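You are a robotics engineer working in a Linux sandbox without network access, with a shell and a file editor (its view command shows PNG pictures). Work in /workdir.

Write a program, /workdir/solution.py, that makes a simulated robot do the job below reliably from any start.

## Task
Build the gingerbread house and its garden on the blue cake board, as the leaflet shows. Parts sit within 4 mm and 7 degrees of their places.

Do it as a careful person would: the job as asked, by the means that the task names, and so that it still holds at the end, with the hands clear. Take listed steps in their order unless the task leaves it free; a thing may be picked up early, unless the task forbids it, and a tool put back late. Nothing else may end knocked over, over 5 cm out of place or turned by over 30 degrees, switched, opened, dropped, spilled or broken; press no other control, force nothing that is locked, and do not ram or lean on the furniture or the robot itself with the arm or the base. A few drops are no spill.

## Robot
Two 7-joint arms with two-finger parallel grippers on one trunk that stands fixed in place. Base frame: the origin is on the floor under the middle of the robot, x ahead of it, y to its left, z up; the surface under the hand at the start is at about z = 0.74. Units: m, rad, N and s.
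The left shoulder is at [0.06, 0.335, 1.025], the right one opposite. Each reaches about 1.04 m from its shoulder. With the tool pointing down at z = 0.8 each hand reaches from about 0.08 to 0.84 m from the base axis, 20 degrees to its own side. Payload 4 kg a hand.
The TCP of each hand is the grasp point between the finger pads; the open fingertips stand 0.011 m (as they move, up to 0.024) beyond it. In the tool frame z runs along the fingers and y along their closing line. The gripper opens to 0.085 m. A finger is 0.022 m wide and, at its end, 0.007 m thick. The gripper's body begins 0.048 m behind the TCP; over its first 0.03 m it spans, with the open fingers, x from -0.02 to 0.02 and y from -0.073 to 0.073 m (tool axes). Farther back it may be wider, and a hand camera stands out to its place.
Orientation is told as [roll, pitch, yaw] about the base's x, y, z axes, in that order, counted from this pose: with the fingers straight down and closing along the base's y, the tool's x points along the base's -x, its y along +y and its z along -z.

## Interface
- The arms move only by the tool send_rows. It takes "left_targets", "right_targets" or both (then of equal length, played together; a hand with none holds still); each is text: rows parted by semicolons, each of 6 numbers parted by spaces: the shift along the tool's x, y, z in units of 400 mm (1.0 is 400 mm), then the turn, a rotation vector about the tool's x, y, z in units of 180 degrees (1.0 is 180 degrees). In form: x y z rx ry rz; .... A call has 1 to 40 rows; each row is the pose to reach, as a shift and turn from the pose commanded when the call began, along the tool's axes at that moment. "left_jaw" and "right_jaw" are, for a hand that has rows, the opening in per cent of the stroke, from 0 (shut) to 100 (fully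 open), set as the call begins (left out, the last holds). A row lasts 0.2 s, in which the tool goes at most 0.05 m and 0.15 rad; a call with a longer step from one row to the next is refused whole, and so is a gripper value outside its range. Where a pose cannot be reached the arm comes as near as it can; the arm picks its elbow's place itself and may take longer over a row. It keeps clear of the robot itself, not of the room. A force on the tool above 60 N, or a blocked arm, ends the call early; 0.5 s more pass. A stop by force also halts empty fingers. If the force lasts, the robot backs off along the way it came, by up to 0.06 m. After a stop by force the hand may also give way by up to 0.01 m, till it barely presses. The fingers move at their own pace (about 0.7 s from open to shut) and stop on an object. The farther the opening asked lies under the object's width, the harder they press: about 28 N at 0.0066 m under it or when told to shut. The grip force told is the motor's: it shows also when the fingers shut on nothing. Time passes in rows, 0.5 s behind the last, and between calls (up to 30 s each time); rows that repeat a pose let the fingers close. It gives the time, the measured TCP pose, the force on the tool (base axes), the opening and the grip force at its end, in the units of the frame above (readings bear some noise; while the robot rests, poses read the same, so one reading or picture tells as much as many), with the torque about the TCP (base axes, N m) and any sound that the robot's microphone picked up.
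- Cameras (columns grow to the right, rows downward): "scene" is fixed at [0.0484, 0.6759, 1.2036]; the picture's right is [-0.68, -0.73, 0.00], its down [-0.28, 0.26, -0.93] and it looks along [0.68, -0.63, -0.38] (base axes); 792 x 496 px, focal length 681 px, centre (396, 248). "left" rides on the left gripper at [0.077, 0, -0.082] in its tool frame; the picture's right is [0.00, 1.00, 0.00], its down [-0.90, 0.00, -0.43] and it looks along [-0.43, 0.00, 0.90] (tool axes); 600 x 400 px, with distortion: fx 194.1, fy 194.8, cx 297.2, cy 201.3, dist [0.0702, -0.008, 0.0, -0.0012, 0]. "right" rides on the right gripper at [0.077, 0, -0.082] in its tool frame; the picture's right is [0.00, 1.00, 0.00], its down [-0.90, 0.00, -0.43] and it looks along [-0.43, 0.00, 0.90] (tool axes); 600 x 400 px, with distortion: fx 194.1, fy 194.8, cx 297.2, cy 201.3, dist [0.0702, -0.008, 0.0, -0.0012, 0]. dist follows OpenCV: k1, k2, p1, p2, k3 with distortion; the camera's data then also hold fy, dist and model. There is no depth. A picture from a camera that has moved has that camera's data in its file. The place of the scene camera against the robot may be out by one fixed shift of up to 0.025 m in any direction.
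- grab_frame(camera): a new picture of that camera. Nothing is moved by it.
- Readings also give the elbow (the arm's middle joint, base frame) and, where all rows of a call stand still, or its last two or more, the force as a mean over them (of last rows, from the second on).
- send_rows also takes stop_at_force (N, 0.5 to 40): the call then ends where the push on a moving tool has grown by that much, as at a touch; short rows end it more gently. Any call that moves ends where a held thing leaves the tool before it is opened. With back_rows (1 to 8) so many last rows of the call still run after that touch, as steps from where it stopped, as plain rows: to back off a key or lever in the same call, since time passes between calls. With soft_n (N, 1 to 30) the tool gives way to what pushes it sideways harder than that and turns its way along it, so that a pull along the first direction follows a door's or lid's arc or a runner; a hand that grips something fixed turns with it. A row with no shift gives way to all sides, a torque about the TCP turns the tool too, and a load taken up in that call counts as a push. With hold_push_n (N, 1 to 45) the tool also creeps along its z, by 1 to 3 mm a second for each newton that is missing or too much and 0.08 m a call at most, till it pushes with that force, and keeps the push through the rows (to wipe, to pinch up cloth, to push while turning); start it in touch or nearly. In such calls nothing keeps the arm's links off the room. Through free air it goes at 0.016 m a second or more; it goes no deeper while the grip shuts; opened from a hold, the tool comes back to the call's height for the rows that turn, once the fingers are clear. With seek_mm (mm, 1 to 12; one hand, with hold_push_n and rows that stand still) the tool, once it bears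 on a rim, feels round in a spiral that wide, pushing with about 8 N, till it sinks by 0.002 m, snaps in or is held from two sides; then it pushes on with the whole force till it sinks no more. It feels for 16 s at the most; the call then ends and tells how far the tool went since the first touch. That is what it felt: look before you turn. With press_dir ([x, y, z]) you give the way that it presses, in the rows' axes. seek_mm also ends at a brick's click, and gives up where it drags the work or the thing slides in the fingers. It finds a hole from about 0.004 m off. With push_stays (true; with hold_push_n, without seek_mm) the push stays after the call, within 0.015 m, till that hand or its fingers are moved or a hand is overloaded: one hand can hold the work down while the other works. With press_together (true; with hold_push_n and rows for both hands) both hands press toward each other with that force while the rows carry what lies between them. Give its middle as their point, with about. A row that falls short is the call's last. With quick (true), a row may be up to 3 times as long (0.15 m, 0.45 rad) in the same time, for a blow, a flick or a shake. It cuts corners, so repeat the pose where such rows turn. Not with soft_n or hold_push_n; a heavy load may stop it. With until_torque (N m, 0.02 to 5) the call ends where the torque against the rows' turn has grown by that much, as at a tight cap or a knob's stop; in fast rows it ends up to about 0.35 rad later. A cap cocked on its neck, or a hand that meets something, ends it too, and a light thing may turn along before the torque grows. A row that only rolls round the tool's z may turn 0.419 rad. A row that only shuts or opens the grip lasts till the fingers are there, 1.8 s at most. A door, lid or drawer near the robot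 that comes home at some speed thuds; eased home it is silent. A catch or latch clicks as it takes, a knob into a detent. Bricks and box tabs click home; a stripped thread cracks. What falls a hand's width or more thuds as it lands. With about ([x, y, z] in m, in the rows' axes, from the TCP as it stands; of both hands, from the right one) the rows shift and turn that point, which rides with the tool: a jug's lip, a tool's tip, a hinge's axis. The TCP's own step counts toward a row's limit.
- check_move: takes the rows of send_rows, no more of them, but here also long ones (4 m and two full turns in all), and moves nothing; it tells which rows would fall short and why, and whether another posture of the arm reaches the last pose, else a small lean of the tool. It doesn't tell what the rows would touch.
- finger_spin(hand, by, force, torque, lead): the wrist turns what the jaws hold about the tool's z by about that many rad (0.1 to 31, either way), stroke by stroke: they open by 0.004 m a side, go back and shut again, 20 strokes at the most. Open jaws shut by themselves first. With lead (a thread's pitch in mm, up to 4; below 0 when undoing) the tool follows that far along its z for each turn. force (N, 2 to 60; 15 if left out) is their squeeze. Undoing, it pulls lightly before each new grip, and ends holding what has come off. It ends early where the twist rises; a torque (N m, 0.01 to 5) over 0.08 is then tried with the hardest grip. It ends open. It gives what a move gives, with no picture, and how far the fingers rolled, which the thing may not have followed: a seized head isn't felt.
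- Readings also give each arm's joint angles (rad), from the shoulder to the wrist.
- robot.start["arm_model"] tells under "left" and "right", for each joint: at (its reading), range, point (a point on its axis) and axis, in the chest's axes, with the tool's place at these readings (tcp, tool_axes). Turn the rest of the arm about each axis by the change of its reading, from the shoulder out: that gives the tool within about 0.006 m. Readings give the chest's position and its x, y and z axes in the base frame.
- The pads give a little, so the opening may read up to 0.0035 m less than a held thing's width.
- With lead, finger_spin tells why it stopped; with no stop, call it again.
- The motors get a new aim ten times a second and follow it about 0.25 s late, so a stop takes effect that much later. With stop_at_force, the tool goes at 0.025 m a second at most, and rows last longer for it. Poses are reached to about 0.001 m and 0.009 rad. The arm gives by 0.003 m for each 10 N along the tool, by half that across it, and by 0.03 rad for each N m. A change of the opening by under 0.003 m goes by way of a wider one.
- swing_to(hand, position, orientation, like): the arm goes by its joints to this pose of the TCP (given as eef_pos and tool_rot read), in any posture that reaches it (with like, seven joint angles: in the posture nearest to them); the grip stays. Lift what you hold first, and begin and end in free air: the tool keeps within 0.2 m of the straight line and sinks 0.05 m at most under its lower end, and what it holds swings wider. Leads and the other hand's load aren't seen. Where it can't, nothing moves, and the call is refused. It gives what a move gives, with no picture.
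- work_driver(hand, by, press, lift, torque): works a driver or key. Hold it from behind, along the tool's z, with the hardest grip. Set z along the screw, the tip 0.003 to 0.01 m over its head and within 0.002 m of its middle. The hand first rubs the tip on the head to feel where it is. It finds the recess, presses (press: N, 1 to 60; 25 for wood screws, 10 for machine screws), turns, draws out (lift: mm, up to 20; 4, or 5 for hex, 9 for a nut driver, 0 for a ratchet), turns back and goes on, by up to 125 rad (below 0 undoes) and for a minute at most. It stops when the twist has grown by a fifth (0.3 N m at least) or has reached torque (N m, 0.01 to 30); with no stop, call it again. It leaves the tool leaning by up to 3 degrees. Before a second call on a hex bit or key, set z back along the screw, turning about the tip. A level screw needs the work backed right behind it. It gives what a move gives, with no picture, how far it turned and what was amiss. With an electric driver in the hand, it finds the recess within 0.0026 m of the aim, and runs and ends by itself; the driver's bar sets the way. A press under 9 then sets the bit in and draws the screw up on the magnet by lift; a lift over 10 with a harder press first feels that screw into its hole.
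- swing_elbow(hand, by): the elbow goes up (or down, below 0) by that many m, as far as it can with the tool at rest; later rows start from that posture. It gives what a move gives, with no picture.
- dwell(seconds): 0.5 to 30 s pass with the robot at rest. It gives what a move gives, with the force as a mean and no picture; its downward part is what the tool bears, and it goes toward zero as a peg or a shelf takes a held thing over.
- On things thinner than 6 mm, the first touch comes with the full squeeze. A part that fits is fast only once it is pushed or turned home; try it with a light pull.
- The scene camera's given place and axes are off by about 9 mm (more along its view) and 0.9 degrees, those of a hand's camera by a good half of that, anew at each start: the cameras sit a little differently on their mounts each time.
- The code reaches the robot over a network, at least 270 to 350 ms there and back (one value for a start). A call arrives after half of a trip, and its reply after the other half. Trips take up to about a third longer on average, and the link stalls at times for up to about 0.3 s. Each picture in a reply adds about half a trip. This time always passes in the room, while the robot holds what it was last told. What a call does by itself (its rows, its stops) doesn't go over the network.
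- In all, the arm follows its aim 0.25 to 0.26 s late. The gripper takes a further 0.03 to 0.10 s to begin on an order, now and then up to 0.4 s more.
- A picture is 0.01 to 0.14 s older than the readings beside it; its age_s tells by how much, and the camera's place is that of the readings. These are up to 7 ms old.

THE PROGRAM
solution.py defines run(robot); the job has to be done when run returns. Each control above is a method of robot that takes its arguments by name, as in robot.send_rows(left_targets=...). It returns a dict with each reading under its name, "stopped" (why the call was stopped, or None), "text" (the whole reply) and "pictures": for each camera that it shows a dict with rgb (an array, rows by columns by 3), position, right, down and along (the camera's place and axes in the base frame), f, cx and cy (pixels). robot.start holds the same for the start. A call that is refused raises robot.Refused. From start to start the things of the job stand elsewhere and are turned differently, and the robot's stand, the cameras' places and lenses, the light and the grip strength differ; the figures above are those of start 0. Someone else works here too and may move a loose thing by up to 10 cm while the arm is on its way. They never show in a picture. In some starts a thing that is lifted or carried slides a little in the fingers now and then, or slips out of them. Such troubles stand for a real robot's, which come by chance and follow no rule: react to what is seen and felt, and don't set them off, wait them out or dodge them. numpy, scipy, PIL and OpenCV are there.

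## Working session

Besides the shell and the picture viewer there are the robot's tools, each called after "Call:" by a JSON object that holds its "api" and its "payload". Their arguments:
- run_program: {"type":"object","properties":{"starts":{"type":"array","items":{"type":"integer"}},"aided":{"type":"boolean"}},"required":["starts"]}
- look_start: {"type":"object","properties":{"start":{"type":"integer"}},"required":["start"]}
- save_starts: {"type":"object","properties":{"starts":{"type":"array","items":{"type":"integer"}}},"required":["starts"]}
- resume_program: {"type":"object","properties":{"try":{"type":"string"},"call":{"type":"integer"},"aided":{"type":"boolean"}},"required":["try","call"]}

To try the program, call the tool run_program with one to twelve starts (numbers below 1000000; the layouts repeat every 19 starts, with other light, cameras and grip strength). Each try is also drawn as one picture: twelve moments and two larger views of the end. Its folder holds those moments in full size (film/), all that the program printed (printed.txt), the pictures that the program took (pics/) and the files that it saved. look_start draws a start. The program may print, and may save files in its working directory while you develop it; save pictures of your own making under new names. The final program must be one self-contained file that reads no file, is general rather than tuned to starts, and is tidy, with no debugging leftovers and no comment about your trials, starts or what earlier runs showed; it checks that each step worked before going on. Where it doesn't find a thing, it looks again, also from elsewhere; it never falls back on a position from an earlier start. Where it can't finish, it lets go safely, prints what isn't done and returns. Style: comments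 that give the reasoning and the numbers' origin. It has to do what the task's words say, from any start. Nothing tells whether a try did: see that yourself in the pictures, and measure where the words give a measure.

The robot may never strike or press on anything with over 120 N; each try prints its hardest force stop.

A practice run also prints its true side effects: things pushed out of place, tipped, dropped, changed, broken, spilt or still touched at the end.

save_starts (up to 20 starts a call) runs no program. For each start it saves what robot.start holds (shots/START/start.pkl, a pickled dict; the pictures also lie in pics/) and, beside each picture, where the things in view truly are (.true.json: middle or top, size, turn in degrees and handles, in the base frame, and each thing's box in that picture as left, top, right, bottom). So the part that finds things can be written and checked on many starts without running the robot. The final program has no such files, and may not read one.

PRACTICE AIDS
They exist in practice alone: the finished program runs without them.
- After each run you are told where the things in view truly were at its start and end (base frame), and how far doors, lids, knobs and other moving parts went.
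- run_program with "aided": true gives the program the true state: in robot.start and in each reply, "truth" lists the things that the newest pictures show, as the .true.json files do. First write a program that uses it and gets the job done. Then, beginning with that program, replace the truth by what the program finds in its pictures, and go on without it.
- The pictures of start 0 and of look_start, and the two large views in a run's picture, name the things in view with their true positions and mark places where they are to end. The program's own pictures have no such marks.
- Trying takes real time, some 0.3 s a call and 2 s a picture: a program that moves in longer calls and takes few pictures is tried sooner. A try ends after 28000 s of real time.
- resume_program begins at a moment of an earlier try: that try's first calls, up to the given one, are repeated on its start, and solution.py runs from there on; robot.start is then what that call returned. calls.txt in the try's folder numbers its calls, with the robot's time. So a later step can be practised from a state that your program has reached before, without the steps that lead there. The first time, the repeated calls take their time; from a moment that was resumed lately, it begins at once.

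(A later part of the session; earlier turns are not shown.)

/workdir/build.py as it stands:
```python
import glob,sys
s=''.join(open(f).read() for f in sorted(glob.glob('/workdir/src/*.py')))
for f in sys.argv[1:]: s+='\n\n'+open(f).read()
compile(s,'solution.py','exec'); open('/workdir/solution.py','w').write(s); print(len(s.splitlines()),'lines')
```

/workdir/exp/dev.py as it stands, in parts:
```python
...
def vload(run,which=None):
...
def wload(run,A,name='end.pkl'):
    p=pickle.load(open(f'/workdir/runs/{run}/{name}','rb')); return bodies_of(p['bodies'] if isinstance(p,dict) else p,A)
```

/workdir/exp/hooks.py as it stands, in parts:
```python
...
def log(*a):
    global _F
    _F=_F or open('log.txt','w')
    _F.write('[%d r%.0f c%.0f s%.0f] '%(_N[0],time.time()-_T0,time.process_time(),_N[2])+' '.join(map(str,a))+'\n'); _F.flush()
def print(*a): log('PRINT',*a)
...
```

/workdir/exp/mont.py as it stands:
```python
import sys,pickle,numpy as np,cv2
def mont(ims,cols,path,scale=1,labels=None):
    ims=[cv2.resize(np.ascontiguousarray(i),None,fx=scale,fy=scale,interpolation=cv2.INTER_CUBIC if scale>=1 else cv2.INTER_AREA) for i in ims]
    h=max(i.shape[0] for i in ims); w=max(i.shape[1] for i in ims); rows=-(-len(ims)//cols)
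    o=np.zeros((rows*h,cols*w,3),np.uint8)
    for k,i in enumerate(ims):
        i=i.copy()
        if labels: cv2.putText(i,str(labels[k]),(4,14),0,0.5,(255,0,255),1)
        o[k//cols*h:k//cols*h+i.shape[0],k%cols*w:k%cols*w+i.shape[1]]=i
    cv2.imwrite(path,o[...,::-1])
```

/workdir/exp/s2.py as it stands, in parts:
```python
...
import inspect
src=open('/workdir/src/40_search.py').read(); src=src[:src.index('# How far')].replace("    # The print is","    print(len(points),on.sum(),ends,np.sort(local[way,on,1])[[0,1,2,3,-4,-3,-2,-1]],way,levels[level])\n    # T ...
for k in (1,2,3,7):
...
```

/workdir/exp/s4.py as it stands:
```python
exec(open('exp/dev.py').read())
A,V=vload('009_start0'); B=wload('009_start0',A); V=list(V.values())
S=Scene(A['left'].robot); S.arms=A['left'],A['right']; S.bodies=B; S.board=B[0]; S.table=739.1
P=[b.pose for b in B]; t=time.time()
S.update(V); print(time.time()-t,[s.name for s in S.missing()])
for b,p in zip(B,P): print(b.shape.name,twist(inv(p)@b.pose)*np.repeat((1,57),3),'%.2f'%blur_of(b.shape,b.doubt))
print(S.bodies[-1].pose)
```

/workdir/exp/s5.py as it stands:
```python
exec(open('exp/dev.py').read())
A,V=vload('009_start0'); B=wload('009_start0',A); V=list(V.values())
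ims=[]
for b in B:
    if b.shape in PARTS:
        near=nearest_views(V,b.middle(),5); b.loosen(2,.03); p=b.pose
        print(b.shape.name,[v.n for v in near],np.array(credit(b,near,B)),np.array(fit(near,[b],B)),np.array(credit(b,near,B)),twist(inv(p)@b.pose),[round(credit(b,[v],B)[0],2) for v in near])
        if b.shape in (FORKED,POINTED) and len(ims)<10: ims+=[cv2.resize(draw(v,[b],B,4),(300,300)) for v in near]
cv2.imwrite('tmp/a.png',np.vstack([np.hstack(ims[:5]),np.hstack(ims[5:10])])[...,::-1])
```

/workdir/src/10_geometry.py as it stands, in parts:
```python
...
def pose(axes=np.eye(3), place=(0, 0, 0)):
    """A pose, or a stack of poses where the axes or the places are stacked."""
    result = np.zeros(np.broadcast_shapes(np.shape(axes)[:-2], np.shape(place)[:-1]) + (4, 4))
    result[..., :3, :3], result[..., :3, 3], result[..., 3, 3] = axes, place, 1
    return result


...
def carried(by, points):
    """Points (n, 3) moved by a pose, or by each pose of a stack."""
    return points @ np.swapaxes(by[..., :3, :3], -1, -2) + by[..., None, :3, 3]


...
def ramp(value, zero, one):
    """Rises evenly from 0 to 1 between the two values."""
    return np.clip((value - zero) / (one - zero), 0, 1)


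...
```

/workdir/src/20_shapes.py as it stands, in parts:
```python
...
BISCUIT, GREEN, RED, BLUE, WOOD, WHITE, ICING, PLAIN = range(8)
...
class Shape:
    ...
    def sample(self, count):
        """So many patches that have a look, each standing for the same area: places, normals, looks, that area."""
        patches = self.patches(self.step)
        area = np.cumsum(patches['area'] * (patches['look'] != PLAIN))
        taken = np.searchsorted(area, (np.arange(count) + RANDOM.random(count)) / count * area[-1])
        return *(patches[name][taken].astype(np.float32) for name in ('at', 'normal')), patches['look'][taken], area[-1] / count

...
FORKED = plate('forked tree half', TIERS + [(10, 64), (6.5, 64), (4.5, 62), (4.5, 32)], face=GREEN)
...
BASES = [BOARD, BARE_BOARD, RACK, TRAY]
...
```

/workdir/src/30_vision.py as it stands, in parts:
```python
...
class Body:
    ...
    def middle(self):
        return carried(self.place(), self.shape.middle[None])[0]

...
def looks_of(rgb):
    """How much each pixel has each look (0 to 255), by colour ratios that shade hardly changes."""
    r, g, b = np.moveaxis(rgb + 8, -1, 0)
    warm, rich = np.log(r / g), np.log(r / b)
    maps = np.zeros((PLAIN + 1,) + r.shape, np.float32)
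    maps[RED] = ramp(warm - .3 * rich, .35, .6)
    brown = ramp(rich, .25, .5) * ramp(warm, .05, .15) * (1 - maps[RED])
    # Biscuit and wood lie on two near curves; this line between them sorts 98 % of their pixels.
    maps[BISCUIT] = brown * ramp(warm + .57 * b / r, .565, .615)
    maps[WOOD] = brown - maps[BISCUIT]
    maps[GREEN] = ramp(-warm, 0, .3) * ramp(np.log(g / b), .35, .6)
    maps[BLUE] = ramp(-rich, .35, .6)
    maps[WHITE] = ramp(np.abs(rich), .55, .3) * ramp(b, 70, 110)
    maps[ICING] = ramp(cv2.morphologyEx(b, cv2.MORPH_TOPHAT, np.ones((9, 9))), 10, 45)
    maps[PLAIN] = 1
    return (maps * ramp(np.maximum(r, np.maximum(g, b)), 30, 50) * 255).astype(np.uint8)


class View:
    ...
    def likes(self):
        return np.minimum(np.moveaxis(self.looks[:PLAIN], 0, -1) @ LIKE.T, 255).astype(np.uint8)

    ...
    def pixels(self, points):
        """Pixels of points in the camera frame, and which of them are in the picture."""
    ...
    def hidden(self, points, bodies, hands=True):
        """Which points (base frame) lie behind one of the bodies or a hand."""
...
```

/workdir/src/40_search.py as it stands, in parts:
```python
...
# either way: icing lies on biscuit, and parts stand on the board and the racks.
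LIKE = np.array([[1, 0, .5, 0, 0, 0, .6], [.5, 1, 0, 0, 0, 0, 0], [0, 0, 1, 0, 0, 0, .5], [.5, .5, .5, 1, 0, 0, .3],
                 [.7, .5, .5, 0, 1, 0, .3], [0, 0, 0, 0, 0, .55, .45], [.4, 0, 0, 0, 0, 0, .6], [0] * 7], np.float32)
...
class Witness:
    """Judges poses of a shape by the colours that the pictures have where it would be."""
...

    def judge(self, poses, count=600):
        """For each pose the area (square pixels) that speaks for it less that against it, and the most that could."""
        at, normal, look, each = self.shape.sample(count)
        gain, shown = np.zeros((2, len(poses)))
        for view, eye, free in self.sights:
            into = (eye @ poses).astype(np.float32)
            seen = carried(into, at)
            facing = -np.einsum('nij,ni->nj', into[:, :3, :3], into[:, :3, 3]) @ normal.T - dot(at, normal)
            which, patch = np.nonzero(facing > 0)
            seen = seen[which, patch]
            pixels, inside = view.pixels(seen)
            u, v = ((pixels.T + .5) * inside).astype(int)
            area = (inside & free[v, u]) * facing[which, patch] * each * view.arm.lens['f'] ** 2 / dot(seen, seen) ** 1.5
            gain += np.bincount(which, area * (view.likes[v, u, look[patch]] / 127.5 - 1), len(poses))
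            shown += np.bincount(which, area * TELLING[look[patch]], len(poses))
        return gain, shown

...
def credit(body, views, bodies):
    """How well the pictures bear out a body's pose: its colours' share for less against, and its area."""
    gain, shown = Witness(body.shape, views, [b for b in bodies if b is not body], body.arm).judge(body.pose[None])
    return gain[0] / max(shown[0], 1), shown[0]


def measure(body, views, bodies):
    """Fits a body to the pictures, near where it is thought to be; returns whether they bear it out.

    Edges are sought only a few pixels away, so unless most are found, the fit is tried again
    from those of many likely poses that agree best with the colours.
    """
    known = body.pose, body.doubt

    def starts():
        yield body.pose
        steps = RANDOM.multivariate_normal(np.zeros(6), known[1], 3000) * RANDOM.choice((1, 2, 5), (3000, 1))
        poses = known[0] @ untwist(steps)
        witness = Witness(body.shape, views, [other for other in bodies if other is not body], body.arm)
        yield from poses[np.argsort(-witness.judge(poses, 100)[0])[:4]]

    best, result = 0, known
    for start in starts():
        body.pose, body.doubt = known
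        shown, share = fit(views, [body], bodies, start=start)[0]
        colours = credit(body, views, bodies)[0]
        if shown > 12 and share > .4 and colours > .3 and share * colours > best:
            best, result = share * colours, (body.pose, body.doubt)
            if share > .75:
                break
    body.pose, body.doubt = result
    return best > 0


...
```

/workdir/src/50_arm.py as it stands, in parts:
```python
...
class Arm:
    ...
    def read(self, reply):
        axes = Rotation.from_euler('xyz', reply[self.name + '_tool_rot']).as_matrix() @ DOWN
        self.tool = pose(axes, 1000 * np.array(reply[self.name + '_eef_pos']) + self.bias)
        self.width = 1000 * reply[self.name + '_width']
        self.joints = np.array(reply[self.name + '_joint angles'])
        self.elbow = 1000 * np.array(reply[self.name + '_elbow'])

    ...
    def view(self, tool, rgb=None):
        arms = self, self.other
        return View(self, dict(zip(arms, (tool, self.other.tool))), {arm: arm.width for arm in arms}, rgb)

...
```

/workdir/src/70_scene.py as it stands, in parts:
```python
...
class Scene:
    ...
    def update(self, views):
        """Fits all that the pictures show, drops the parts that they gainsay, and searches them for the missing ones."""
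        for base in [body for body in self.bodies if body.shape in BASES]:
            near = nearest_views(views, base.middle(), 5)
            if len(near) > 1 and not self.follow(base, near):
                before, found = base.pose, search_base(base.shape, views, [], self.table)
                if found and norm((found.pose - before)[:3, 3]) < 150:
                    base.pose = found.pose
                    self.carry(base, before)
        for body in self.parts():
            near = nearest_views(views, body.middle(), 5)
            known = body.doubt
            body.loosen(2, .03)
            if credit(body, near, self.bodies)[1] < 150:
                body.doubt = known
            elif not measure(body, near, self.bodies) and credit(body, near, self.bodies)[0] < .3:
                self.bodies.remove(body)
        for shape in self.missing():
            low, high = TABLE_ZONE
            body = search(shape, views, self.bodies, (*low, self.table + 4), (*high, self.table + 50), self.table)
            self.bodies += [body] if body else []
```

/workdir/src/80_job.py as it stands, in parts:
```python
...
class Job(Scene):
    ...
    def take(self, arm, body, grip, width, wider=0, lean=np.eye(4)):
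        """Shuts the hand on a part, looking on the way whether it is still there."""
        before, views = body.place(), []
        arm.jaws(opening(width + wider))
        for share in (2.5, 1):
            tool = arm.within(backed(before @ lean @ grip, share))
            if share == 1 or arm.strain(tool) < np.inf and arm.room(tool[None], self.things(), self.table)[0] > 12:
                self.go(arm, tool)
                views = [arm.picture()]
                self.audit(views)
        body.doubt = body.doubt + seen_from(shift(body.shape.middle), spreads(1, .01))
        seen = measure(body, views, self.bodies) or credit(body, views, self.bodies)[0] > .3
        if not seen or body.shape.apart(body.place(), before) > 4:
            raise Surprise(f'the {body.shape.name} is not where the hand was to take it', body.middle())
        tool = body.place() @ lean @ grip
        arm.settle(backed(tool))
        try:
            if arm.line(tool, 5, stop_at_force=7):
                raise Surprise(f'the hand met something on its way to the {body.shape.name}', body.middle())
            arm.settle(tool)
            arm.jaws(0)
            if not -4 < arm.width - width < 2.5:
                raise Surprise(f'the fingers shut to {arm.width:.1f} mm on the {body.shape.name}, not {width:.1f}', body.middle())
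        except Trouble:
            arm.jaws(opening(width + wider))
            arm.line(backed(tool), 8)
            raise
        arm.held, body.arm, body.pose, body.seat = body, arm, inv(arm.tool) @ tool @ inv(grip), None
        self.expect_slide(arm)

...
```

View /workdir/tmp/a.png

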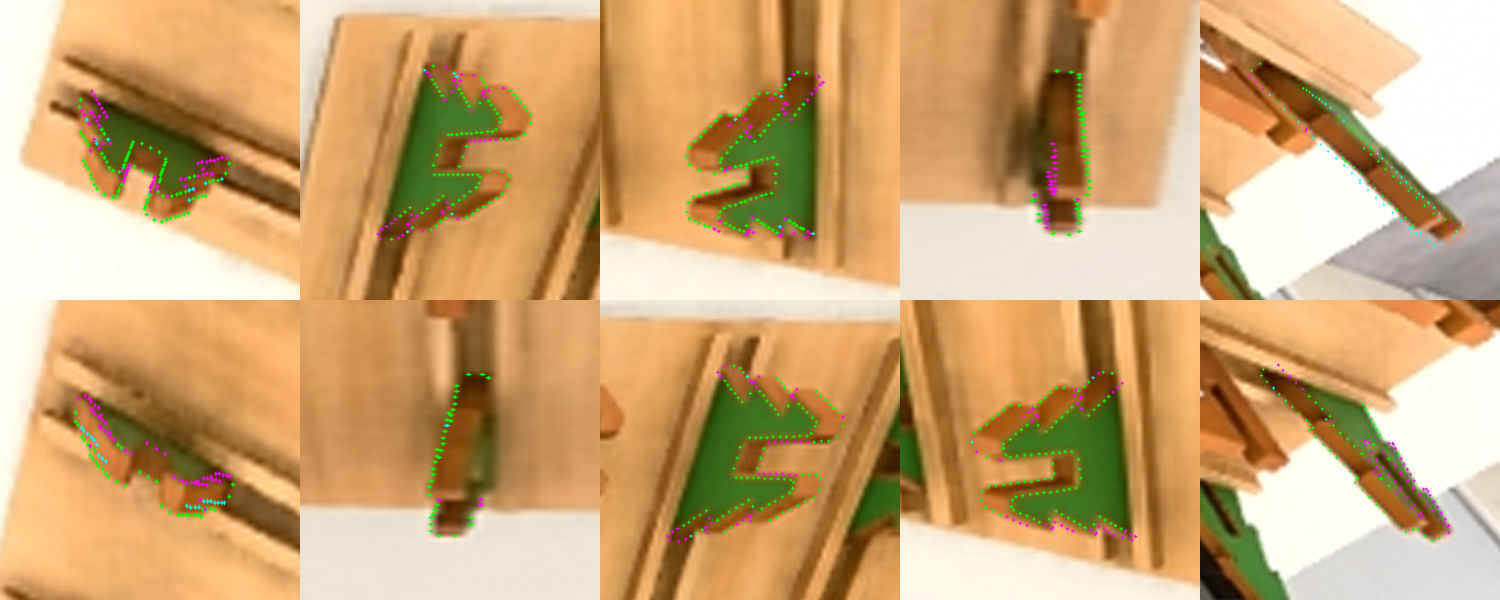

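```bash
cd /workdir && export OMP_NUM_THREADS=1 OPENBLAS_NUM_THREADS=1; python - <<'EOF'
def sub(f,a,b,n=1):
    s=open(f).read(); assert s.count(a)>=1,(f,a); open(f,'w').write(s.replace(a,b) if n==0 else s.replace(a,b,n))
sub('src/30_vision.py',"""        return np.minimum(np.moveaxis(self.looks[:PLAIN], 0, -1) @ LIKE.T, 255).astype(np.uint8)""",
"""        \"\"\"How far each pixel speaks for each surface; one of no known look, as on a blurred edge, says little.\"\"\"
        looks = np.moveaxis(self.looks[:PLAIN], 0, -1).astype(np.float32)
        unknown = np.maximum(255 - looks[..., :ICING].sum(-1, keepdims=True), 0)
        return np.minimum(looks @ LIKE.T + .4 * unknown, 255).astype(np.uint8)""")
sub('src/40_search.py',"LIKE = np.array([[1, 0, .5, 0, 0, 0, .6], [.5, 1,","LIKE = np.array([[1, .5, .5, 0, 0, 0, .6], [.7, 1,")
EOF
python exp/s5.py | cut -c1-130; python exp/s4.py | grep -v '^ *\[' | head -3
```

```text
wall [20, 15, 1, 5, 2] [   0.83 2944.15] [[516.     0.79]] [   0.83 2879.25] [-0.6   1.55  0.31  0.02 -0.01 -0.01] [np.float64(0.8
wall [15, 20, 1, 5, 18] [   0.85 3568.84] [[330.    0.8]] [   0.86 3554.57] [-0.05 -0.05  1.66  0.   -0.01 -0.  ] [np.float64(0.84
door gable [1, 20, 3, 5, 14] [   0.85 4012.4 ] [[697.     0.74]] [   0.85 4086.67] [-0.92 -0.1   0.42 -0.01 -0.    0.  ] [np.float
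window gable [3, 1, 20, 5, 14] [   0.86 5261.18] [[736.     0.86]] [   0.85 5259.02] [-1.16  0.64  0.56  0.    0.   -0.  ] [np.flo
forked tree half [3, 4, 2, 1, 20] [   0.15 1688.44] [[553.     0.61]] [   0.19 1672.97] [-0.15  1.12  0.68  0.01 -0.02 -0.05] [np.
forked tree half [3, 1, 4, 2, 20] [   0.14 1675.23] [[553.     0.58]] [   0.16 1675.6 ] [-0.9   0.55  0.32  0.   -0.    0.  ] [np.
pointed tree half [3, 1, 4, 2, 20] [   0.29 1868.63] [[671.     0.67]] [   0.32 1854.36] [-0.52  0.48  0.97  0.   -0.   -0.02] [np
pointed tree half [3, 1, 4, 2, 0] [   0.33 1721.89] [[696.     0.66]] [   0.37 1719.38] [-0.62  0.39 -0.1  -0.01 -0.01 -0.01] [np.
gate [12, 8, 16, 7, 11] [  0.65 848.06] [[154.     0.79]] [  0.66 852.14] [ 1.41  0.69 -0.27  0.   -0.02  0.01] [np.float64(0.69),
fence [17, 8, 12, 10, 16] [   0.67 1265.7 ] [[224.     0.78]] [   0.65 1264.92] [ 0.75  0.28 -0.44 -0.02  0.   -0.  ] [np.float64(
fence [10, 8, 9, 11, 16] [   0.7  1557.02] [[379.     0.79]] [   0.68 1548.82] [ 0.5   1.25 -0.84  0.03  0.    0.01] [np.float64(0
roof panel [10, 8, 9, 11, 7] [    0.88 10486.53] [[1642.      0.85]] [    0.88 10487.49] [ 0.01 -0.04  0.   -0.   -0.    0.  ] [np
roof panel [17, 8, 12, 10, 16] [    0.8  10190.43] [[1649.      0.84]] [    0.81 10192.31] [ 0.1   0.18  0.1  -0.   -0.    0.  ] [
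lollipop [12, 9, 8, 11, 7] [  1.04 595.22] [[602.    0.9]] [  1.05 595.23] [ 0.05  0.01  0.01  0.   -0.    0.  ] [np.float64(1.18)
lollipop [9, 11, 8, 10, 7] [  0.87 560.23] [[597.     0.89]] [  0.89 559.51] [ 0.85  0.13 -0.06  0.   -0.01  0.  ] [np.float64(0.9
44.96290135383606 ['forked tree half', 'forked tree half']
cake board [ 0.08  0.09 -0.01 -0.05  0.01 -0.01] 0.36
leaflet [ 0. -0.  0.  0.  0.  0.] 30.72
```

```bash
cd /workdir && export OMP_NUM_THREADS=1 OPENBLAS_NUM_THREADS=1; cat > exp/s6.py <<'EOF'
exec(open('exp/dev.py').read())
A,V=vload('009_start0'); B=wload('009_start0',A)
b=[b for b in B if b.shape is FORKED][0]; ims=[]
for n in (3,4,2,1):
    v=V[n]; u=v.pixels(carried(inv(v.camera),b.middle()[None]))[0][0].astype(int)
    c=lambda im:cv2.resize(im[u[1]-30:u[1]+30,u[0]-30:u[0]+30],None,fx=5,fy=5,interpolation=0)
    ims.append(np.vstack([c(v.rgb),c(np.dstack([v.looks[BISCUIT],v.looks[GREEN],v.looks[WOOD]]))]))
cv2.imwrite('tmp/a.png',np.hstack(ims)[...,::-1])
at,normal,look,each=FORKED.sample(600); print(np.bincount(look),each)
EOF
python exp/s6.py
```

```text
[197 403] 10.805061963477229
```

View /workdir/tmp/a.png

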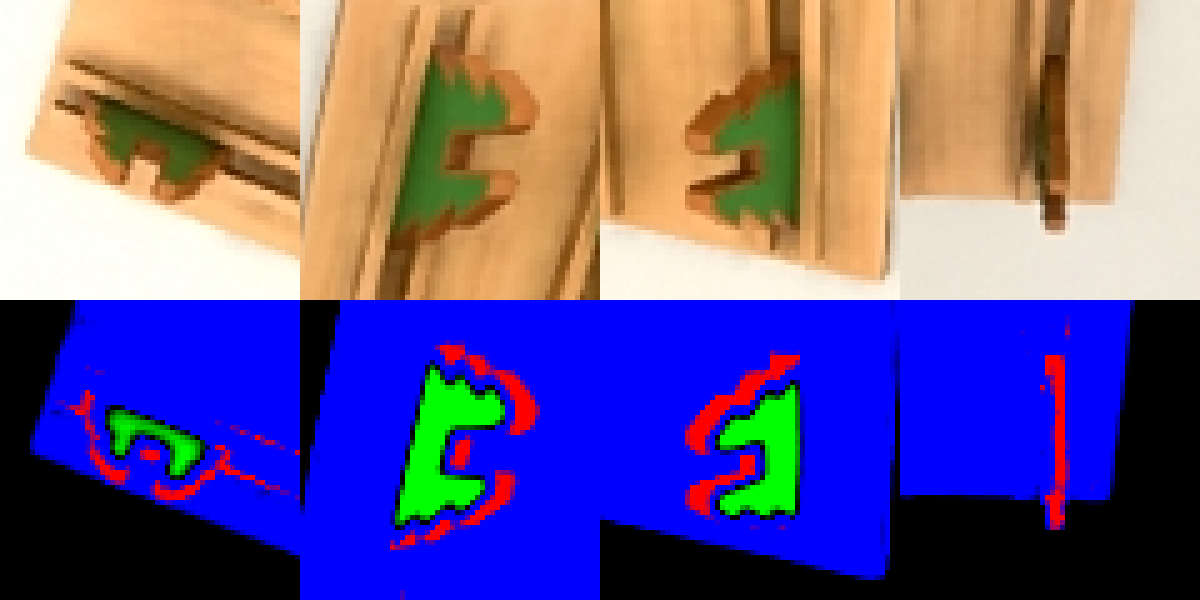

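```bash
cd /workdir && export OMP_NUM_THREADS=1 OPENBLAS_NUM_THREADS=1; python - <<'EOF'
def sub(f,a,b,n=1):
    s=open(f).read(); assert s.count(a)>=1,(f,a); open(f,'w').write(s.replace(a,b) if n==0 else s.replace(a,b,n))
sub('src/30_vision.py',"""    # Biscuit and wood lie on two near curves; this line between them sorts 98 % of their pixels.
    maps[BISCUIT] = brown * ramp(warm + .57 * b / r, .565, .615)
    maps[WOOD] = brown - maps[BISCUIT]
    maps[GREEN] = ramp(-warm, 0, .3) * ramp(np.log(g / b), .35, .6)
""","""    maps[GREEN] = ramp(-warm, 0, .3) * ramp(np.log(g / b), .35, .6)
    # Biscuit and wood lie on two near curves; this line between them sorts 98 % of their pixels.
    # Beside green, biscuit is blurred into the colour of wood.
    maps[BISCUIT] = brown * np.maximum(ramp(warm + .57 * b / r, .565, .615), cv2.dilate(maps[GREEN], np.ones((5, 5))))
    maps[WOOD] = brown - maps[BISCUIT]
""")
f='src/40_search.py'
sub(f,"def judge(self, poses, count=600):","def judge(self, poses, count=600, hides=None):")
sub(f,"""            gain += np.bincount(which, area * (view""","""            if hides:
                area *= ~view.hidden(carried(view.camera, seen), hides, hands=False)
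            gain += np.bincount(which, area * (view""")
sub(f,"""    gain, shown = Witness(body.shape, views, [b for b in bodies if b is not body], body.arm).judge(body.pose[None])
""","""    others = [other for other in bodies if other is not body]
    hides = [body] + [other for other in others if other.shape in BASES]
    gain, shown = Witness(body.shape, views, others, body.arm).judge(body.pose[None], hides=hides)
""")
EOF
python exp/s5.py | cut -c1-120; python exp/s4.py | grep -v '^ *\[' | head -1;  python build.py exp/hooks.py
```

```text
wall [20, 15, 1, 5, 2] [   0.83 2685.41] [[516.     0.79]] [   0.85 2630.37] [-0.6   1.55  0.31  0.02 -0.01 -0.01] [np.f
wall [15, 20, 1, 5, 18] [   0.86 3354.29] [[330.    0.8]] [   0.87 3385.61] [-0.05 -0.05  1.66  0.   -0.01 -0.  ] [np.fl
door gable [1, 20, 3, 5, 14] [   0.86 3809.71] [[697.     0.74]] [   0.86 3898.46] [-0.92 -0.1   0.42 -0.01 -0.    0.  ]
window gable [3, 1, 20, 5, 14] [   0.88 5095.66] [[736.     0.86]] [   0.87 5122.62] [-1.16  0.64  0.56  0.    0.   -0. 
forked tree half [3, 4, 2, 1, 20] [   0.42 1502.14] [[554.     0.65]] [   0.43 1476.1 ] [-0.19  1.19  0.67  0.01 -0.02 -
forked tree half [3, 1, 4, 2, 20] [   0.41 1455.19] [[553.     0.62]] [   0.43 1496.01] [-0.91  0.57  0.3   0.   -0.    
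pointed tree half [3, 1, 4, 2, 20] [   0.64 1641.36] [[672.     0.71]] [   0.61 1690.5 ] [-0.41  0.45  0.99  0.   -0.   
pointed tree half [3, 1, 4, 2, 0] [   0.69 1587.25] [[695.     0.71]] [   0.7  1586.21] [-0.62  0.36 -0.05 -0.01 -0.01 -
gate [12, 8, 16, 7, 11] [  0.66 841.04] [[154.     0.79]] [  0.67 844.18] [ 1.41  0.69 -0.27  0.   -0.02  0.01] [np.floa
fence [17, 8, 12, 10, 16] [   0.66 1189.62] [[224.     0.78]] [   0.66 1176.2 ] [ 0.75  0.28 -0.44 -0.02  0.   -0.  ] [n
fence [10, 8, 9, 11, 16] [   0.74 1463.98] [[379.     0.79]] [   0.7  1474.46] [ 0.5   1.25 -0.84  0.03  0.    0.01] [np
roof panel [10, 8, 9, 11, 7] [    0.89 10395.18] [[1642.      0.85]] [    0.88 10396.16] [ 0.01 -0.04  0.   -0.   -0.   
roof panel [17, 8, 12, 10, 16] [    0.81 10027.16] [[1649.      0.84]] [    0.81 10028.94] [ 0.1   0.18  0.1  -0.   -0. 
lollipop [12, 9, 8, 11, 7] [  1.04 595.22] [[602.    0.9]] [  1.05 595.23] [ 0.05  0.01  0.01  0.   -0.    0.  ] [np.flo
lollipop [9, 11, 8, 10, 7] [  0.87 560.17] [[597.     0.89]] [  0.89 559.43] [ 0.85  0.13 -0.06  0.   -0.01  0.  ] [np.f
32.8364155292511 []
1952 lines
```

```bash
cd /workdir && python - <<'EOF'
def sub(f,a,b,n=1):
    s=open(f).read(); assert s.count(a)>=1,(f,a); open(f,'w').write(s.replace(a,b) if n==0 else s.replace(a,b,n))
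sub('src/40_search.py',"share > .4 and colours > .3 and","share > .4 and colours > .2 and")
sub('src/40_search.py',"            if share > .75:\n","            if share > .7:\n")
sub('src/70_scene.py',"credit(body, near, self.bodies)[0] < .3:","credit(body, near, self.bodies)[0] < .2:")
sub('src/80_job.py',"credit(body, views, self.bodies)[0] > .3","credit(body, views, self.bodies)[0] > .2")
EOF
python build.py exp/hooks.py
```

```text
1952 lines
```

Call:
{"api": "run_program", "payload": {"starts": [0,1,4], "aided": true}}

```text
start 0: the program ran to its end; ended at 726 s after 445 calls; force stops 4, the hardest at 70 N; side effects: none; picture: runs/010_start0/film.png
truly, at the start (base frame, m): blue cake board middle [0.683, 0.052, 0.752], turned -84.0 degrees; gingerbread door gable middle [0.728, 0.308, 0.797], turned -93.0 degrees; gingerbread window gable middle [0.792, 0.305, 0.797], turned -93.0 degrees; gingerbread wall middle [0.598, 0.313, 0.776], turned -93.0 degrees; forked tree half middle [0.604, 0.448, 0.78], turned -93.0 degrees; pointed tree half middle [0.734, 0.443, 0.795], turned -93.0 degrees; gingerbread fence middle [0.623, -0.264, 0.766], turned -89.0 degrees; gingerbread roof panel middle [0.779, -0.235, 0.77], turned 77.0 degrees; lollipop middle [0.527, -0.306, 0.752], turned -101.0 degrees; gingerbread wall middle [0.663, 0.311, 0.776], turned -93.0 degrees; forked tree half middle [0.669, 0.445, 0.78], turned -93.0 degrees; pointed tree half middle [0.798, 0.44, 0.795], turned -93.0 degrees; gingerbread fence middle [0.625, -0.388, 0.766], turned -89.0 degrees; gingerbread roof panel middle [0.711, -0.384, 0.769], turned 19.0 degrees; lollipop middle [0.493, -0.393, 0.748], turned 145.0 degrees; gingerbread gate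 middle [0.552, -0.239, 0.77], turned -89.0 degrees
truly, at the end (base frame, m): blue cake board middle [0.683, 0.052, 0.752], turned -84.0 degrees; gingerbread door gable middle [0.666, 0.051, 0.801], turned -84.0 degrees; gingerbread window gable middle [0.749, 0.06, 0.801], turned 96.0 degrees; gingerbread wall middle [0.711, 0.019, 0.78], turned -174.0 degrees; forked tree half middle [0.604, 0.448, 0.78], turned -93.0 degrees; pointed tree half middle [0.734, 0.443, 0.795], turned -93.0 degrees; gingerbread fence middle [0.623, -0.264, 0.766], turned -89.0 degrees; gingerbread roof panel middle [0.704, 0.092, 0.831], turned 96.0 degrees; lollipop middle [0.527, -0.306, 0.752], turned -101.0 degrees; gingerbread wall middle [0.703, 0.091, 0.78], turned 6.0 degrees; forked tree half middle [0.669, 0.445, 0.78], turned -93.0 degrees; pointed tree half middle [0.798, 0.44, 0.795], turned -93.0 degrees; gingerbread fence middle [0.625, -0.388, 0.766], turned -89.0 degrees; gingerbread roof panel middle [0.712, 0.02, 0.831], turned 96.0 degrees; lollipop middle [0.493, -0.393, 0.748], turned 145.0 degrees; gingerbread gate middle [0.552, -0.239, 0.77], turned -89.0 degrees

start 1: the program ran to its end; ended at 2293 s after 1163 calls; force stops 0; side effects: none; picture: runs/010_start1/film.png
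truly, at the start (base frame, m): blue cake board middle [0.595, 0.117, 0.752], turned 79.0 degrees; gingerbread door gable middle [0.596, 0.387, 0.797], turned -91.0 degrees; gingerbread window gable middle [0.661, 0.386, 0.797], turned -91.0 degrees; gingerbread wall middle [0.466, 0.389, 0.776], turned -91.0 degrees; forked tree half middle [0.467, 0.524, 0.78], turned -91.0 degrees; pointed tree half middle [0.597, 0.522, 0.795], turned -91.0 degrees; gingerbread fence middle [0.508, -0.179, 0.766], turned -81.0 degrees; gingerbread roof panel middle [0.637, -0.161, 0.77], turned -81.0 degrees; lollipop middle [0.56, -0.315, 0.756], turned 45.0 degrees; gingerbread wall middle [0.531, 0.388, 0.776], turned -91.0 degrees; forked tree half middle [0.532, 0.523, 0.78], turned -91.0 degrees; pointed tree half middle [0.662, 0.521, 0.795], turned -91.0 degrees; gingerbread fence middle [0.527, -0.302, 0.766], turned -81.0 degrees; gingerbread roof panel middle [0.732, -0.253, 0.763], turned 106.0 degrees; lollipop middle [0.588, -0.259, 0.76], turned -119.0 degrees; gingerbread gate middle [0.435, -0.164, 0.77], turned -81.0 degrees
truly, at the end (base frame, m): blue cake board middle [0.595, 0.117, 0.752], turned 79.0 degrees; gingerbread door gable middle [0.596, 0.387, 0.797], turned -91.0 degrees; gingerbread window gable middle [0.661, 0.386, 0.797], turned -91.0 degrees; gingerbread wall middle [0.466, 0.389, 0.776], turned -91.0 degrees; forked tree half middle [0.467, 0.524, 0.78], turned -91.0 degrees; pointed tree half middle [0.597, 0.522, 0.795], turned -91.0 degrees; gingerbread fence middle [0.508, -0.179, 0.766], turned -81.0 degrees; gingerbread roof panel middle [0.637, -0.161, 0.77], turned -81.0 degrees; lollipop middle [0.56, -0.315, 0.756], turned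 45.0 degrees; gingerbread wall middle [0.531, 0.388, 0.776], turned -91.0 degrees; forked tree half middle [0.532, 0.523, 0.78], turned -91.0 degrees; pointed tree half middle [0.662, 0.521, 0.795], turned -91.0 degrees; gingerbread fence middle [0.527, -0.302, 0.766], turned -81.0 degrees; gingerbread roof panel middle [0.732, -0.253, 0.763], turned 106.0 degrees; lollipop middle [0.588, -0.259, 0.76], turned -119.0 degrees; gingerbread gate middle [0.435, -0.164, 0.77], turned -81.0 degrees

start 4: the program ran to its end; ended at 3506 s after 2019 calls; force stops 0; side effects: none; picture: runs/010_start4/film.png
truly, at the start (base frame, m): blue cake board middle [0.549, -0.011, 0.752], turned -77.0 degrees; gingerbread door gable middle [0.543, 0.272, 0.797], turned -103.0 degrees; gingerbread window gable middle [0.606, 0.257, 0.797], turned -103.0 degrees; gingerbread wall middle [0.416, 0.302, 0.776], turned -103.0 degrees; forked tree half middle [0.447, 0.434, 0.78], turned -103.0 degrees; pointed tree half middle [0.574, 0.404, 0.795], turned -103.0 degrees; gingerbread fence middle [0.48, -0.283, 0.766], turned -90.0 degrees; gingerbread roof panel middle [0.584, -0.263, 0.769], turned -179.0 degrees; lollipop middle [0.379, -0.137, 0.748], turned -117.0 degrees; gingerbread wall middle [0.48, 0.287, 0.776], turned -103.0 degrees; forked tree half middle [0.511, 0.419, 0.78], turned -103.0 degrees; pointed tree half middle [0.637, 0.389, 0.795], turned -103.0 degrees; gingerbread fence middle [0.48, -0.407, 0.766], turned -90.0 degrees; gingerbread roof panel middle [0.675, -0.454, 0.763], turned 171.0 degrees; lollipop middle [0.511, -0.547, 0.748], turned 133.0 degrees; gingerbread gate middle [0.41, -0.257, 0.77], turned -90.0 degrees
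truly, at the end (base frame, m): blue cake board middle [0.549, -0.011, 0.752], turned -77.0 degrees; gingerbread door gable middle [0.531, -0.013, 0.801], turned -78.0 degrees; gingerbread window gable middle [0.613, 0.005, 0.801], turned 103.0 degrees; forked tree half middle [0.602, -0.11, 0.784], turned -77.0 degrees; pointed tree half middle [0.603, -0.11, 0.799], turned 13.0 degrees; gingerbread fence middle [0.48, -0.283, 0.766], turned -90.0 degrees; gingerbread roof panel middle [0.581, -0.039, 0.831], turned 102.0 degrees; lollipop middle [0.497, 0.06, 0.784], turned -4.0 degrees; gingerbread wall middle [0.564, 0.03, 0.78], turned 12.0 degrees; forked tree half middle [0.554, 0.102, 0.784], turned -77.0 degrees; pointed tree half middle [0.554, 0.102, 0.799], turned 13.0 degrees; gingerbread fence middle [0.48, -0.407, 0.766], turned -90.0 degrees; gingerbread roof panel middle [0.565, 0.031, 0.831], turned -78.0 degrees; lollipop middle [0.532, -0.096, 0.784], turned 15.0 degrees; gingerbread gate middle [0.41, -0.257, 0.77], turned -90.0 degrees; gingerbread chimney middle [0.574, -0.004, 0.867], turned -78.0 degrees
```

```bash
cd /workdir; cat > exp/lg.sh <<'EOF'
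#!/bin/bash
# lg.sh run [pattern]
grep -v -E '^\[[^]]*\]    \. |\]   pic ' /workdir/runs/$1/log.txt | grep -E "${2:-.}" | sed -e 's/np\.float64//g; s/np\.True_/T/g; s/np\.False_/F/g; s/  */ /g; s/\[ /[/g' | cut -c1-${W:-190}
EOF
chmod +x exp/lg.sh; for s in 0 1 4; do echo == $s; exp/lg.sh 010_start$s 'PRINT|SITS|END|Error|RECOUNT|CHECK|calib|SEATS'; done
```

```text
== 0
[114 r164 c10 s164] calibrate True [682.2 52.2 753. ] z[-0. 0. 1.] x[0.1 -0.99 0. ] [array([-2.62, 0.29, 8.73, -3.72, 0.63, -0.05]), array([1.89, 3.26, 1.51, -4.94, -2.93, 1.94])] (3.3s)
[114 r194 c34 s164] RECOUNT [688. 48. 752.]
[163 r422 c116 s266] put SITS wall 0.24 [0.6 0. -0.7 0.1 -0.3 -0.3] (8.7s)
[204 r518 c125 s328] put SITS wall 0.26 [0.3 -0.5 -0.8 0.1 0.3 -0.2] (6.9s)
[254 r639 c139 s413] put SITS window gable 0.40 [-1.1 -0.9 -0.2 0.3 -0.1 0. ] (9.6s)
[321 r881 c160 s529] put SITS door gable 0.48 [-0.1 1.8 -0.7 2.3 0. -0. ] (10.8s)
[375 r1036 c177 s621] put SITS roof panel 0.14 [-0.2 -0.5 0. -0.2 -0.1 0.3] (7.8s)
[427 r1143 c187 s700] put SITS roof panel 0.29 [-0.5 -0.6 0.8 -0. 0.1 -0.2] (8.4s)
[430 r1148 c188 s709] PRINT Trouble: the left arm was held up on its way.
[432 r1151 c188 s712] PRINT Trouble: the right arm was held up on its way.
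[434 r1154 c189 s715] PRINT Trouble: the right arm was held up on its way.
[435 r1154 c189 s715] CHECK left hand would fall short: row 3 (row 3: the arm would meet the other arm; short by 0.028 m and 0.105 rad; another posture of the arm reaches the last pose)
[435 r1154 c189 s715] PRINT Trouble: the left arm cannot follow its route.
[436 r1155 c189 s715] CHECK left hand would fall short: row 3 (row 3: the arm would meet the other arm; short by 0.029 m and 0.087 rad; another posture of the arm reaches the last pose)
[436 r1155 c189 s715] PRINT Trouble: the left arm cannot follow its route.
[438 r1158 c190 s719] PRINT Trouble: the right arm was held up on its way.
[440 r1160 c190 s721] PRINT Trouble: the left arm was held up on its way.
[441 r1161 c190 s721] CHECK left hand would fall short: row 3, 4, 5, 6 (row 3: the arm would meet the other arm; short by 0.007 m and 0.105 rad; no clear posture reaches the last pose from h
[441 r1161 c190 s721] PRINT Trouble: the left arm cannot follow its route.
[443 r1162 c190 s724] PRINT Trouble: the left arm was held up on its way.
[445 r1164 c190 s726] SEATS [('wall', 0.24), ('wall', 0.26), ('door g', 0.48), ('window', 0.4), ('roof p', 0.29), ('roof p', 0.14)]
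[445 r1164 c190 s726] END; open ['chimney', 'forked tree half', 'forked tree half', 'pointed tree half', 'pointed tree half', 'lollipop', 'lollipop', 'fence', 'gate', 'fence'] memory MB 354
== 1
[122 r175 c10 s163] calibrate True [594.8 117.4 753. ] z[-0. 0. 1.] x[0.18 0.98 0. ] [array([-1.5 , 8.14, 0.01, -1.78, -0.58, 9.24]), array([3.69, -0.27, -5.49, -1.01, -4.62, -7.26])] (3.3s)
[122 r219 c34 s163] RECOUNT [597. 122. 750.]
[352 r1127 c354 s737] PRINT Trouble: the forked tree half is not to be seen.
[465 r1273 c362 s890] calibrate True [594.8 117.5 752.8] z[-0. 0. 1.] x[0.18 0.98 -0. ] [array([-1.5 , 8.43, 0.49, -0.08, -0.53, 8.31]), array([3.23, -0.46, -5.36, -1.31, -2.74, -8.69])] (2.
[465 r1294 c384 s890] RECOUNT [595. 118. 753.]
[676 r2108 c667 s1425] PRINT Trouble: the forked tree half is not to be seen.
[787 r2298 c674 s1574] calibrate True [595. 117.6 752.1] z[-0. -0. 1.] x[0.18 0.98 0. ] [array([-1.55, 8.09, 0.99, 0.22, -0.56, 8.65]), array([3.5 , -0.55, -4.66, 0.38, -3.4 , -7.76])] (2.7s
[787 r2319 c696 s1574] RECOUNT [595. 118. 753.]
[974 r2997 c962 s2039] CHECK left hand would fall short: row 9 (row 9: joint 1, 7 at its end (1 is at the shoulder); short by 0.008 m and 0.122 rad; another posture of the arm reaches the la
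[974 r2997 c962 s2039] PRINT Trouble: the left arm cannot follow its route.
[1005 r3029 c963 s2079] CHECK left hand would fall short: row 5, 6, 7 (row 5: joint 1 at its end (1 is at the shoulder); short by 0.009 m and 0.017 rad; another posture of the arm reaches th
[1005 r3029 c963 s2079] PRINT Trouble: the left arm cannot follow its route.
[1035 r3064 c963 s2120] CHECK left hand would fall short: row 5, 6, 7 (row 5: joint 1 at its end (1 is at the shoulder); short by 0.01 m and 0.017 rad; another posture of the arm reaches the
[1035 r3064 c963 s2120] PRINT Trouble: the left arm cannot follow its route.
[1066 r3109 c963 s2161] CHECK left hand would fall short: row 5, 6, 7 (row 5: joint 1 at its end (1 is at the shoulder); short by 0.009 m and 0.017 rad; another posture of the arm reaches th
[1066 r3109 c963 s2161] PRINT Trouble: the left arm cannot follow its route.
[1097 r3154 c963 s2202] CHECK left hand would fall short: row 5, 6, 7 (row 5: joint 1 at its end (1 is at the shoulder); short by 0.009 m and 0.017 rad; another posture of the arm reaches th
[1097 r3154 c963 s2202] PRINT Trouble: the left arm cannot follow its route.
[1128 r3192 c964 s2244] CHECK left hand would fall short: row 5, 6, 7 (row 5: joint 1 at its end (1 is at the shoulder); short by 0.009 m and 0.017 rad; another posture of the arm reaches th
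[1128 r3192 c964 s2244] PRINT Trouble: the left arm cannot follow its route.
[1158 r3229 c964 s2284] CHECK left hand would fall short: row 5, 6, 7 (row 5: joint 1 at its end (1 is at the shoulder); short by 0.01 m and 0.017 rad; another posture of the arm reaches the
[1158 r3229 c964 s2284] PRINT Trouble: the left arm cannot follow its route.
[1163 r3235 c964 s2293] SEATS []
[1163 r3235 c964 s2293] END; open ['wall', 'wall', 'door gable', 'window gable', 'roof panel', 'roof panel', 'chimney', 'forked tree half', 'forked tree half', 'pointed tree half', 'pointed 
== 4
[122 r179 c10 s168] calibrate True [548.6 -10.5 753. ] z[0. 0. 1.] x[0.22 -0.98 0. ] [array([1.67, 3.57, -10.08, -2.04, 9.92, -18.82]), array([-2.15, 3.73, 3.53, -8.9 , 5.32, -4.4 ])] (3.3s)
[122 r213 c34 s168] RECOUNT [548. -15. 753.]
[347 r1023 c290 s689] PRINT Trouble: the forked tree half is not to be seen.
[466 r1182 c297 s848] calibrate True [549.1 -10.1 752. ] z[0. -0. 1.] x[0.22 -0.98 -0. ] [array([2.14, 3.08, -8.96, -0.12, 7.56, -16.47]), array([-1.36, 2.37, 4.04, -11.01, 1.73, -3.4 ])] (2
[466 r1204 c320 s848] RECOUNT [550. -10. 752.]
[675 r1946 c564 s1331] PRINT Trouble: the forked tree half is not to be seen.
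[792 r2141 c572 s1487] calibrate True [548.6 -10.3 752.9] z[-0. 0. 1.] x[0.22 -0.98 0. ] [array([2.27, 3.29, -10.1 , -2.78, 7.72, -17.98]), array([-1.91, 3.83, 3.44, -8.01, 3.59, -4.24])] (2
[792 r2157 c589 s1487] RECOUNT [551. -10. 751.]
[912 r2569 c684 s1698] put SITS wall 0.36 [0.9 -0.5 -1. -0.6 -0. 0.4] (8.7s)
[976 r2719 c700 s1794] put SITS wall 0.17 [0.6 0.1 -0.3 1. -0.1 -0.2] (7.9s)
[1043 r2886 c717 s1901] put SITS window gable 0.18 [0.1 0.5 -0.5 0.5 -0. -0.2] (11.5s)
[1136 r3076 c741 s2045] put SITS door gable 0.24 [-0.9 -0.2 0.3 -0.8 0.6 0. ] (9.9s)
[1184 r3180 c757 s2122] put SITS roof panel 0.43 [-0.3 -1.3 1.1 0. -0.1 -0. ] (8.1s)
[1247 r3304 c772 s2220] put SITS roof panel 0.17 [-0.3 -0.3 0.5 0.1 -0.3 0.1] (13.0s)
[1298 r3428 c788 s2300] put SITS chimney 0.34 [0.4 0.6 -1.2 0. -0.2 -0.4] (12.8s)
[1355 r3599 c804 s2390] put SITS forked tree half 0.22 [0.3 -0.8 -0.2 0. 0.1 0.1] (13.2s)
[1420 r3761 c821 s2494] CHECK right hand would fall short: row 5, 6, 7, 8 (row 5: the arm would meet the other arm; short by 0.01 m and 0.087 rad; no clear posture reaches the last pose from
[1420 r3761 c821 s2494] PRINT Trouble: the right arm cannot follow its route.
[1482 r3916 c839 s2595] put SITS pointed tree half 0.42 [1.1 -1.3 0. -0.3 -0.5 -0.5] (14.5s)
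[1553 r4075 c857 s2708] PRINT Trouble: the right hand finds no place to look from.
[1613 r4212 c880 s2808] put SITS lollipop 0.38 [0.8 0.6 -1.2 0.8 0.2 0.6] (10.8s)
[1662 r4323 c899 s2894] PRINT Trouble: the lollipop did not go home.
[1695 r4393 c910 s2943] PRINT Trouble: the lollipop does not sit.
[1695 r4393 c910 s2943] RECOUNT [497. 61. 785.]
[1779 r4727 c1031 s3102] PRINT Trouble: the lollipop did not go home.
[1803 r4782 c1034 s3133] CHECK left hand would fall short: row 8, 9 (row 8: the arm would meet the other arm; short by 0.018 m and 0.052 rad; no clear posture reaches the last pose from here
[1803 r4782 c1034 s3133] PRINT Trouble: the left arm cannot follow its route.
[1872 r5000 c1065 s3259] PRINT Trouble: the lollipop did not go home.
[1899 r5060 c1067 s3301] CHECK left hand would fall short: row 9, 10 (row 9: the arm would meet the other arm; short by 0.006 m and 0.035 rad; no clear posture reaches the last pose from her
[1899 r5060 c1067 s3301] PRINT Trouble: the left arm cannot follow its route.
[1929 r5156 c1080 s3351] PRINT Trouble: the lollipop did not go home.
[1958 r5257 c1095 s3404] PRINT Trouble: the lollipop did not go home.
[2011 r5412 c1113 s3490] PRINT Trouble: the left hand finds no place to look from.
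[2019 r5425 c1113 s3506] SEATS [('wall', 0.24), ('wall', 0.12), ('door g', 0.26), ('window', 0.18), ('forked', 0.22), ('forked', 0.11), ('pointe', 0.46), ('pointe', 0.14), ('roof p', 0.19), 
[2019 r5425 c1113 s3506] END; open ['lollipop', 'lollipop', 'fence', 'gate', 'fence'] memory MB 918
```

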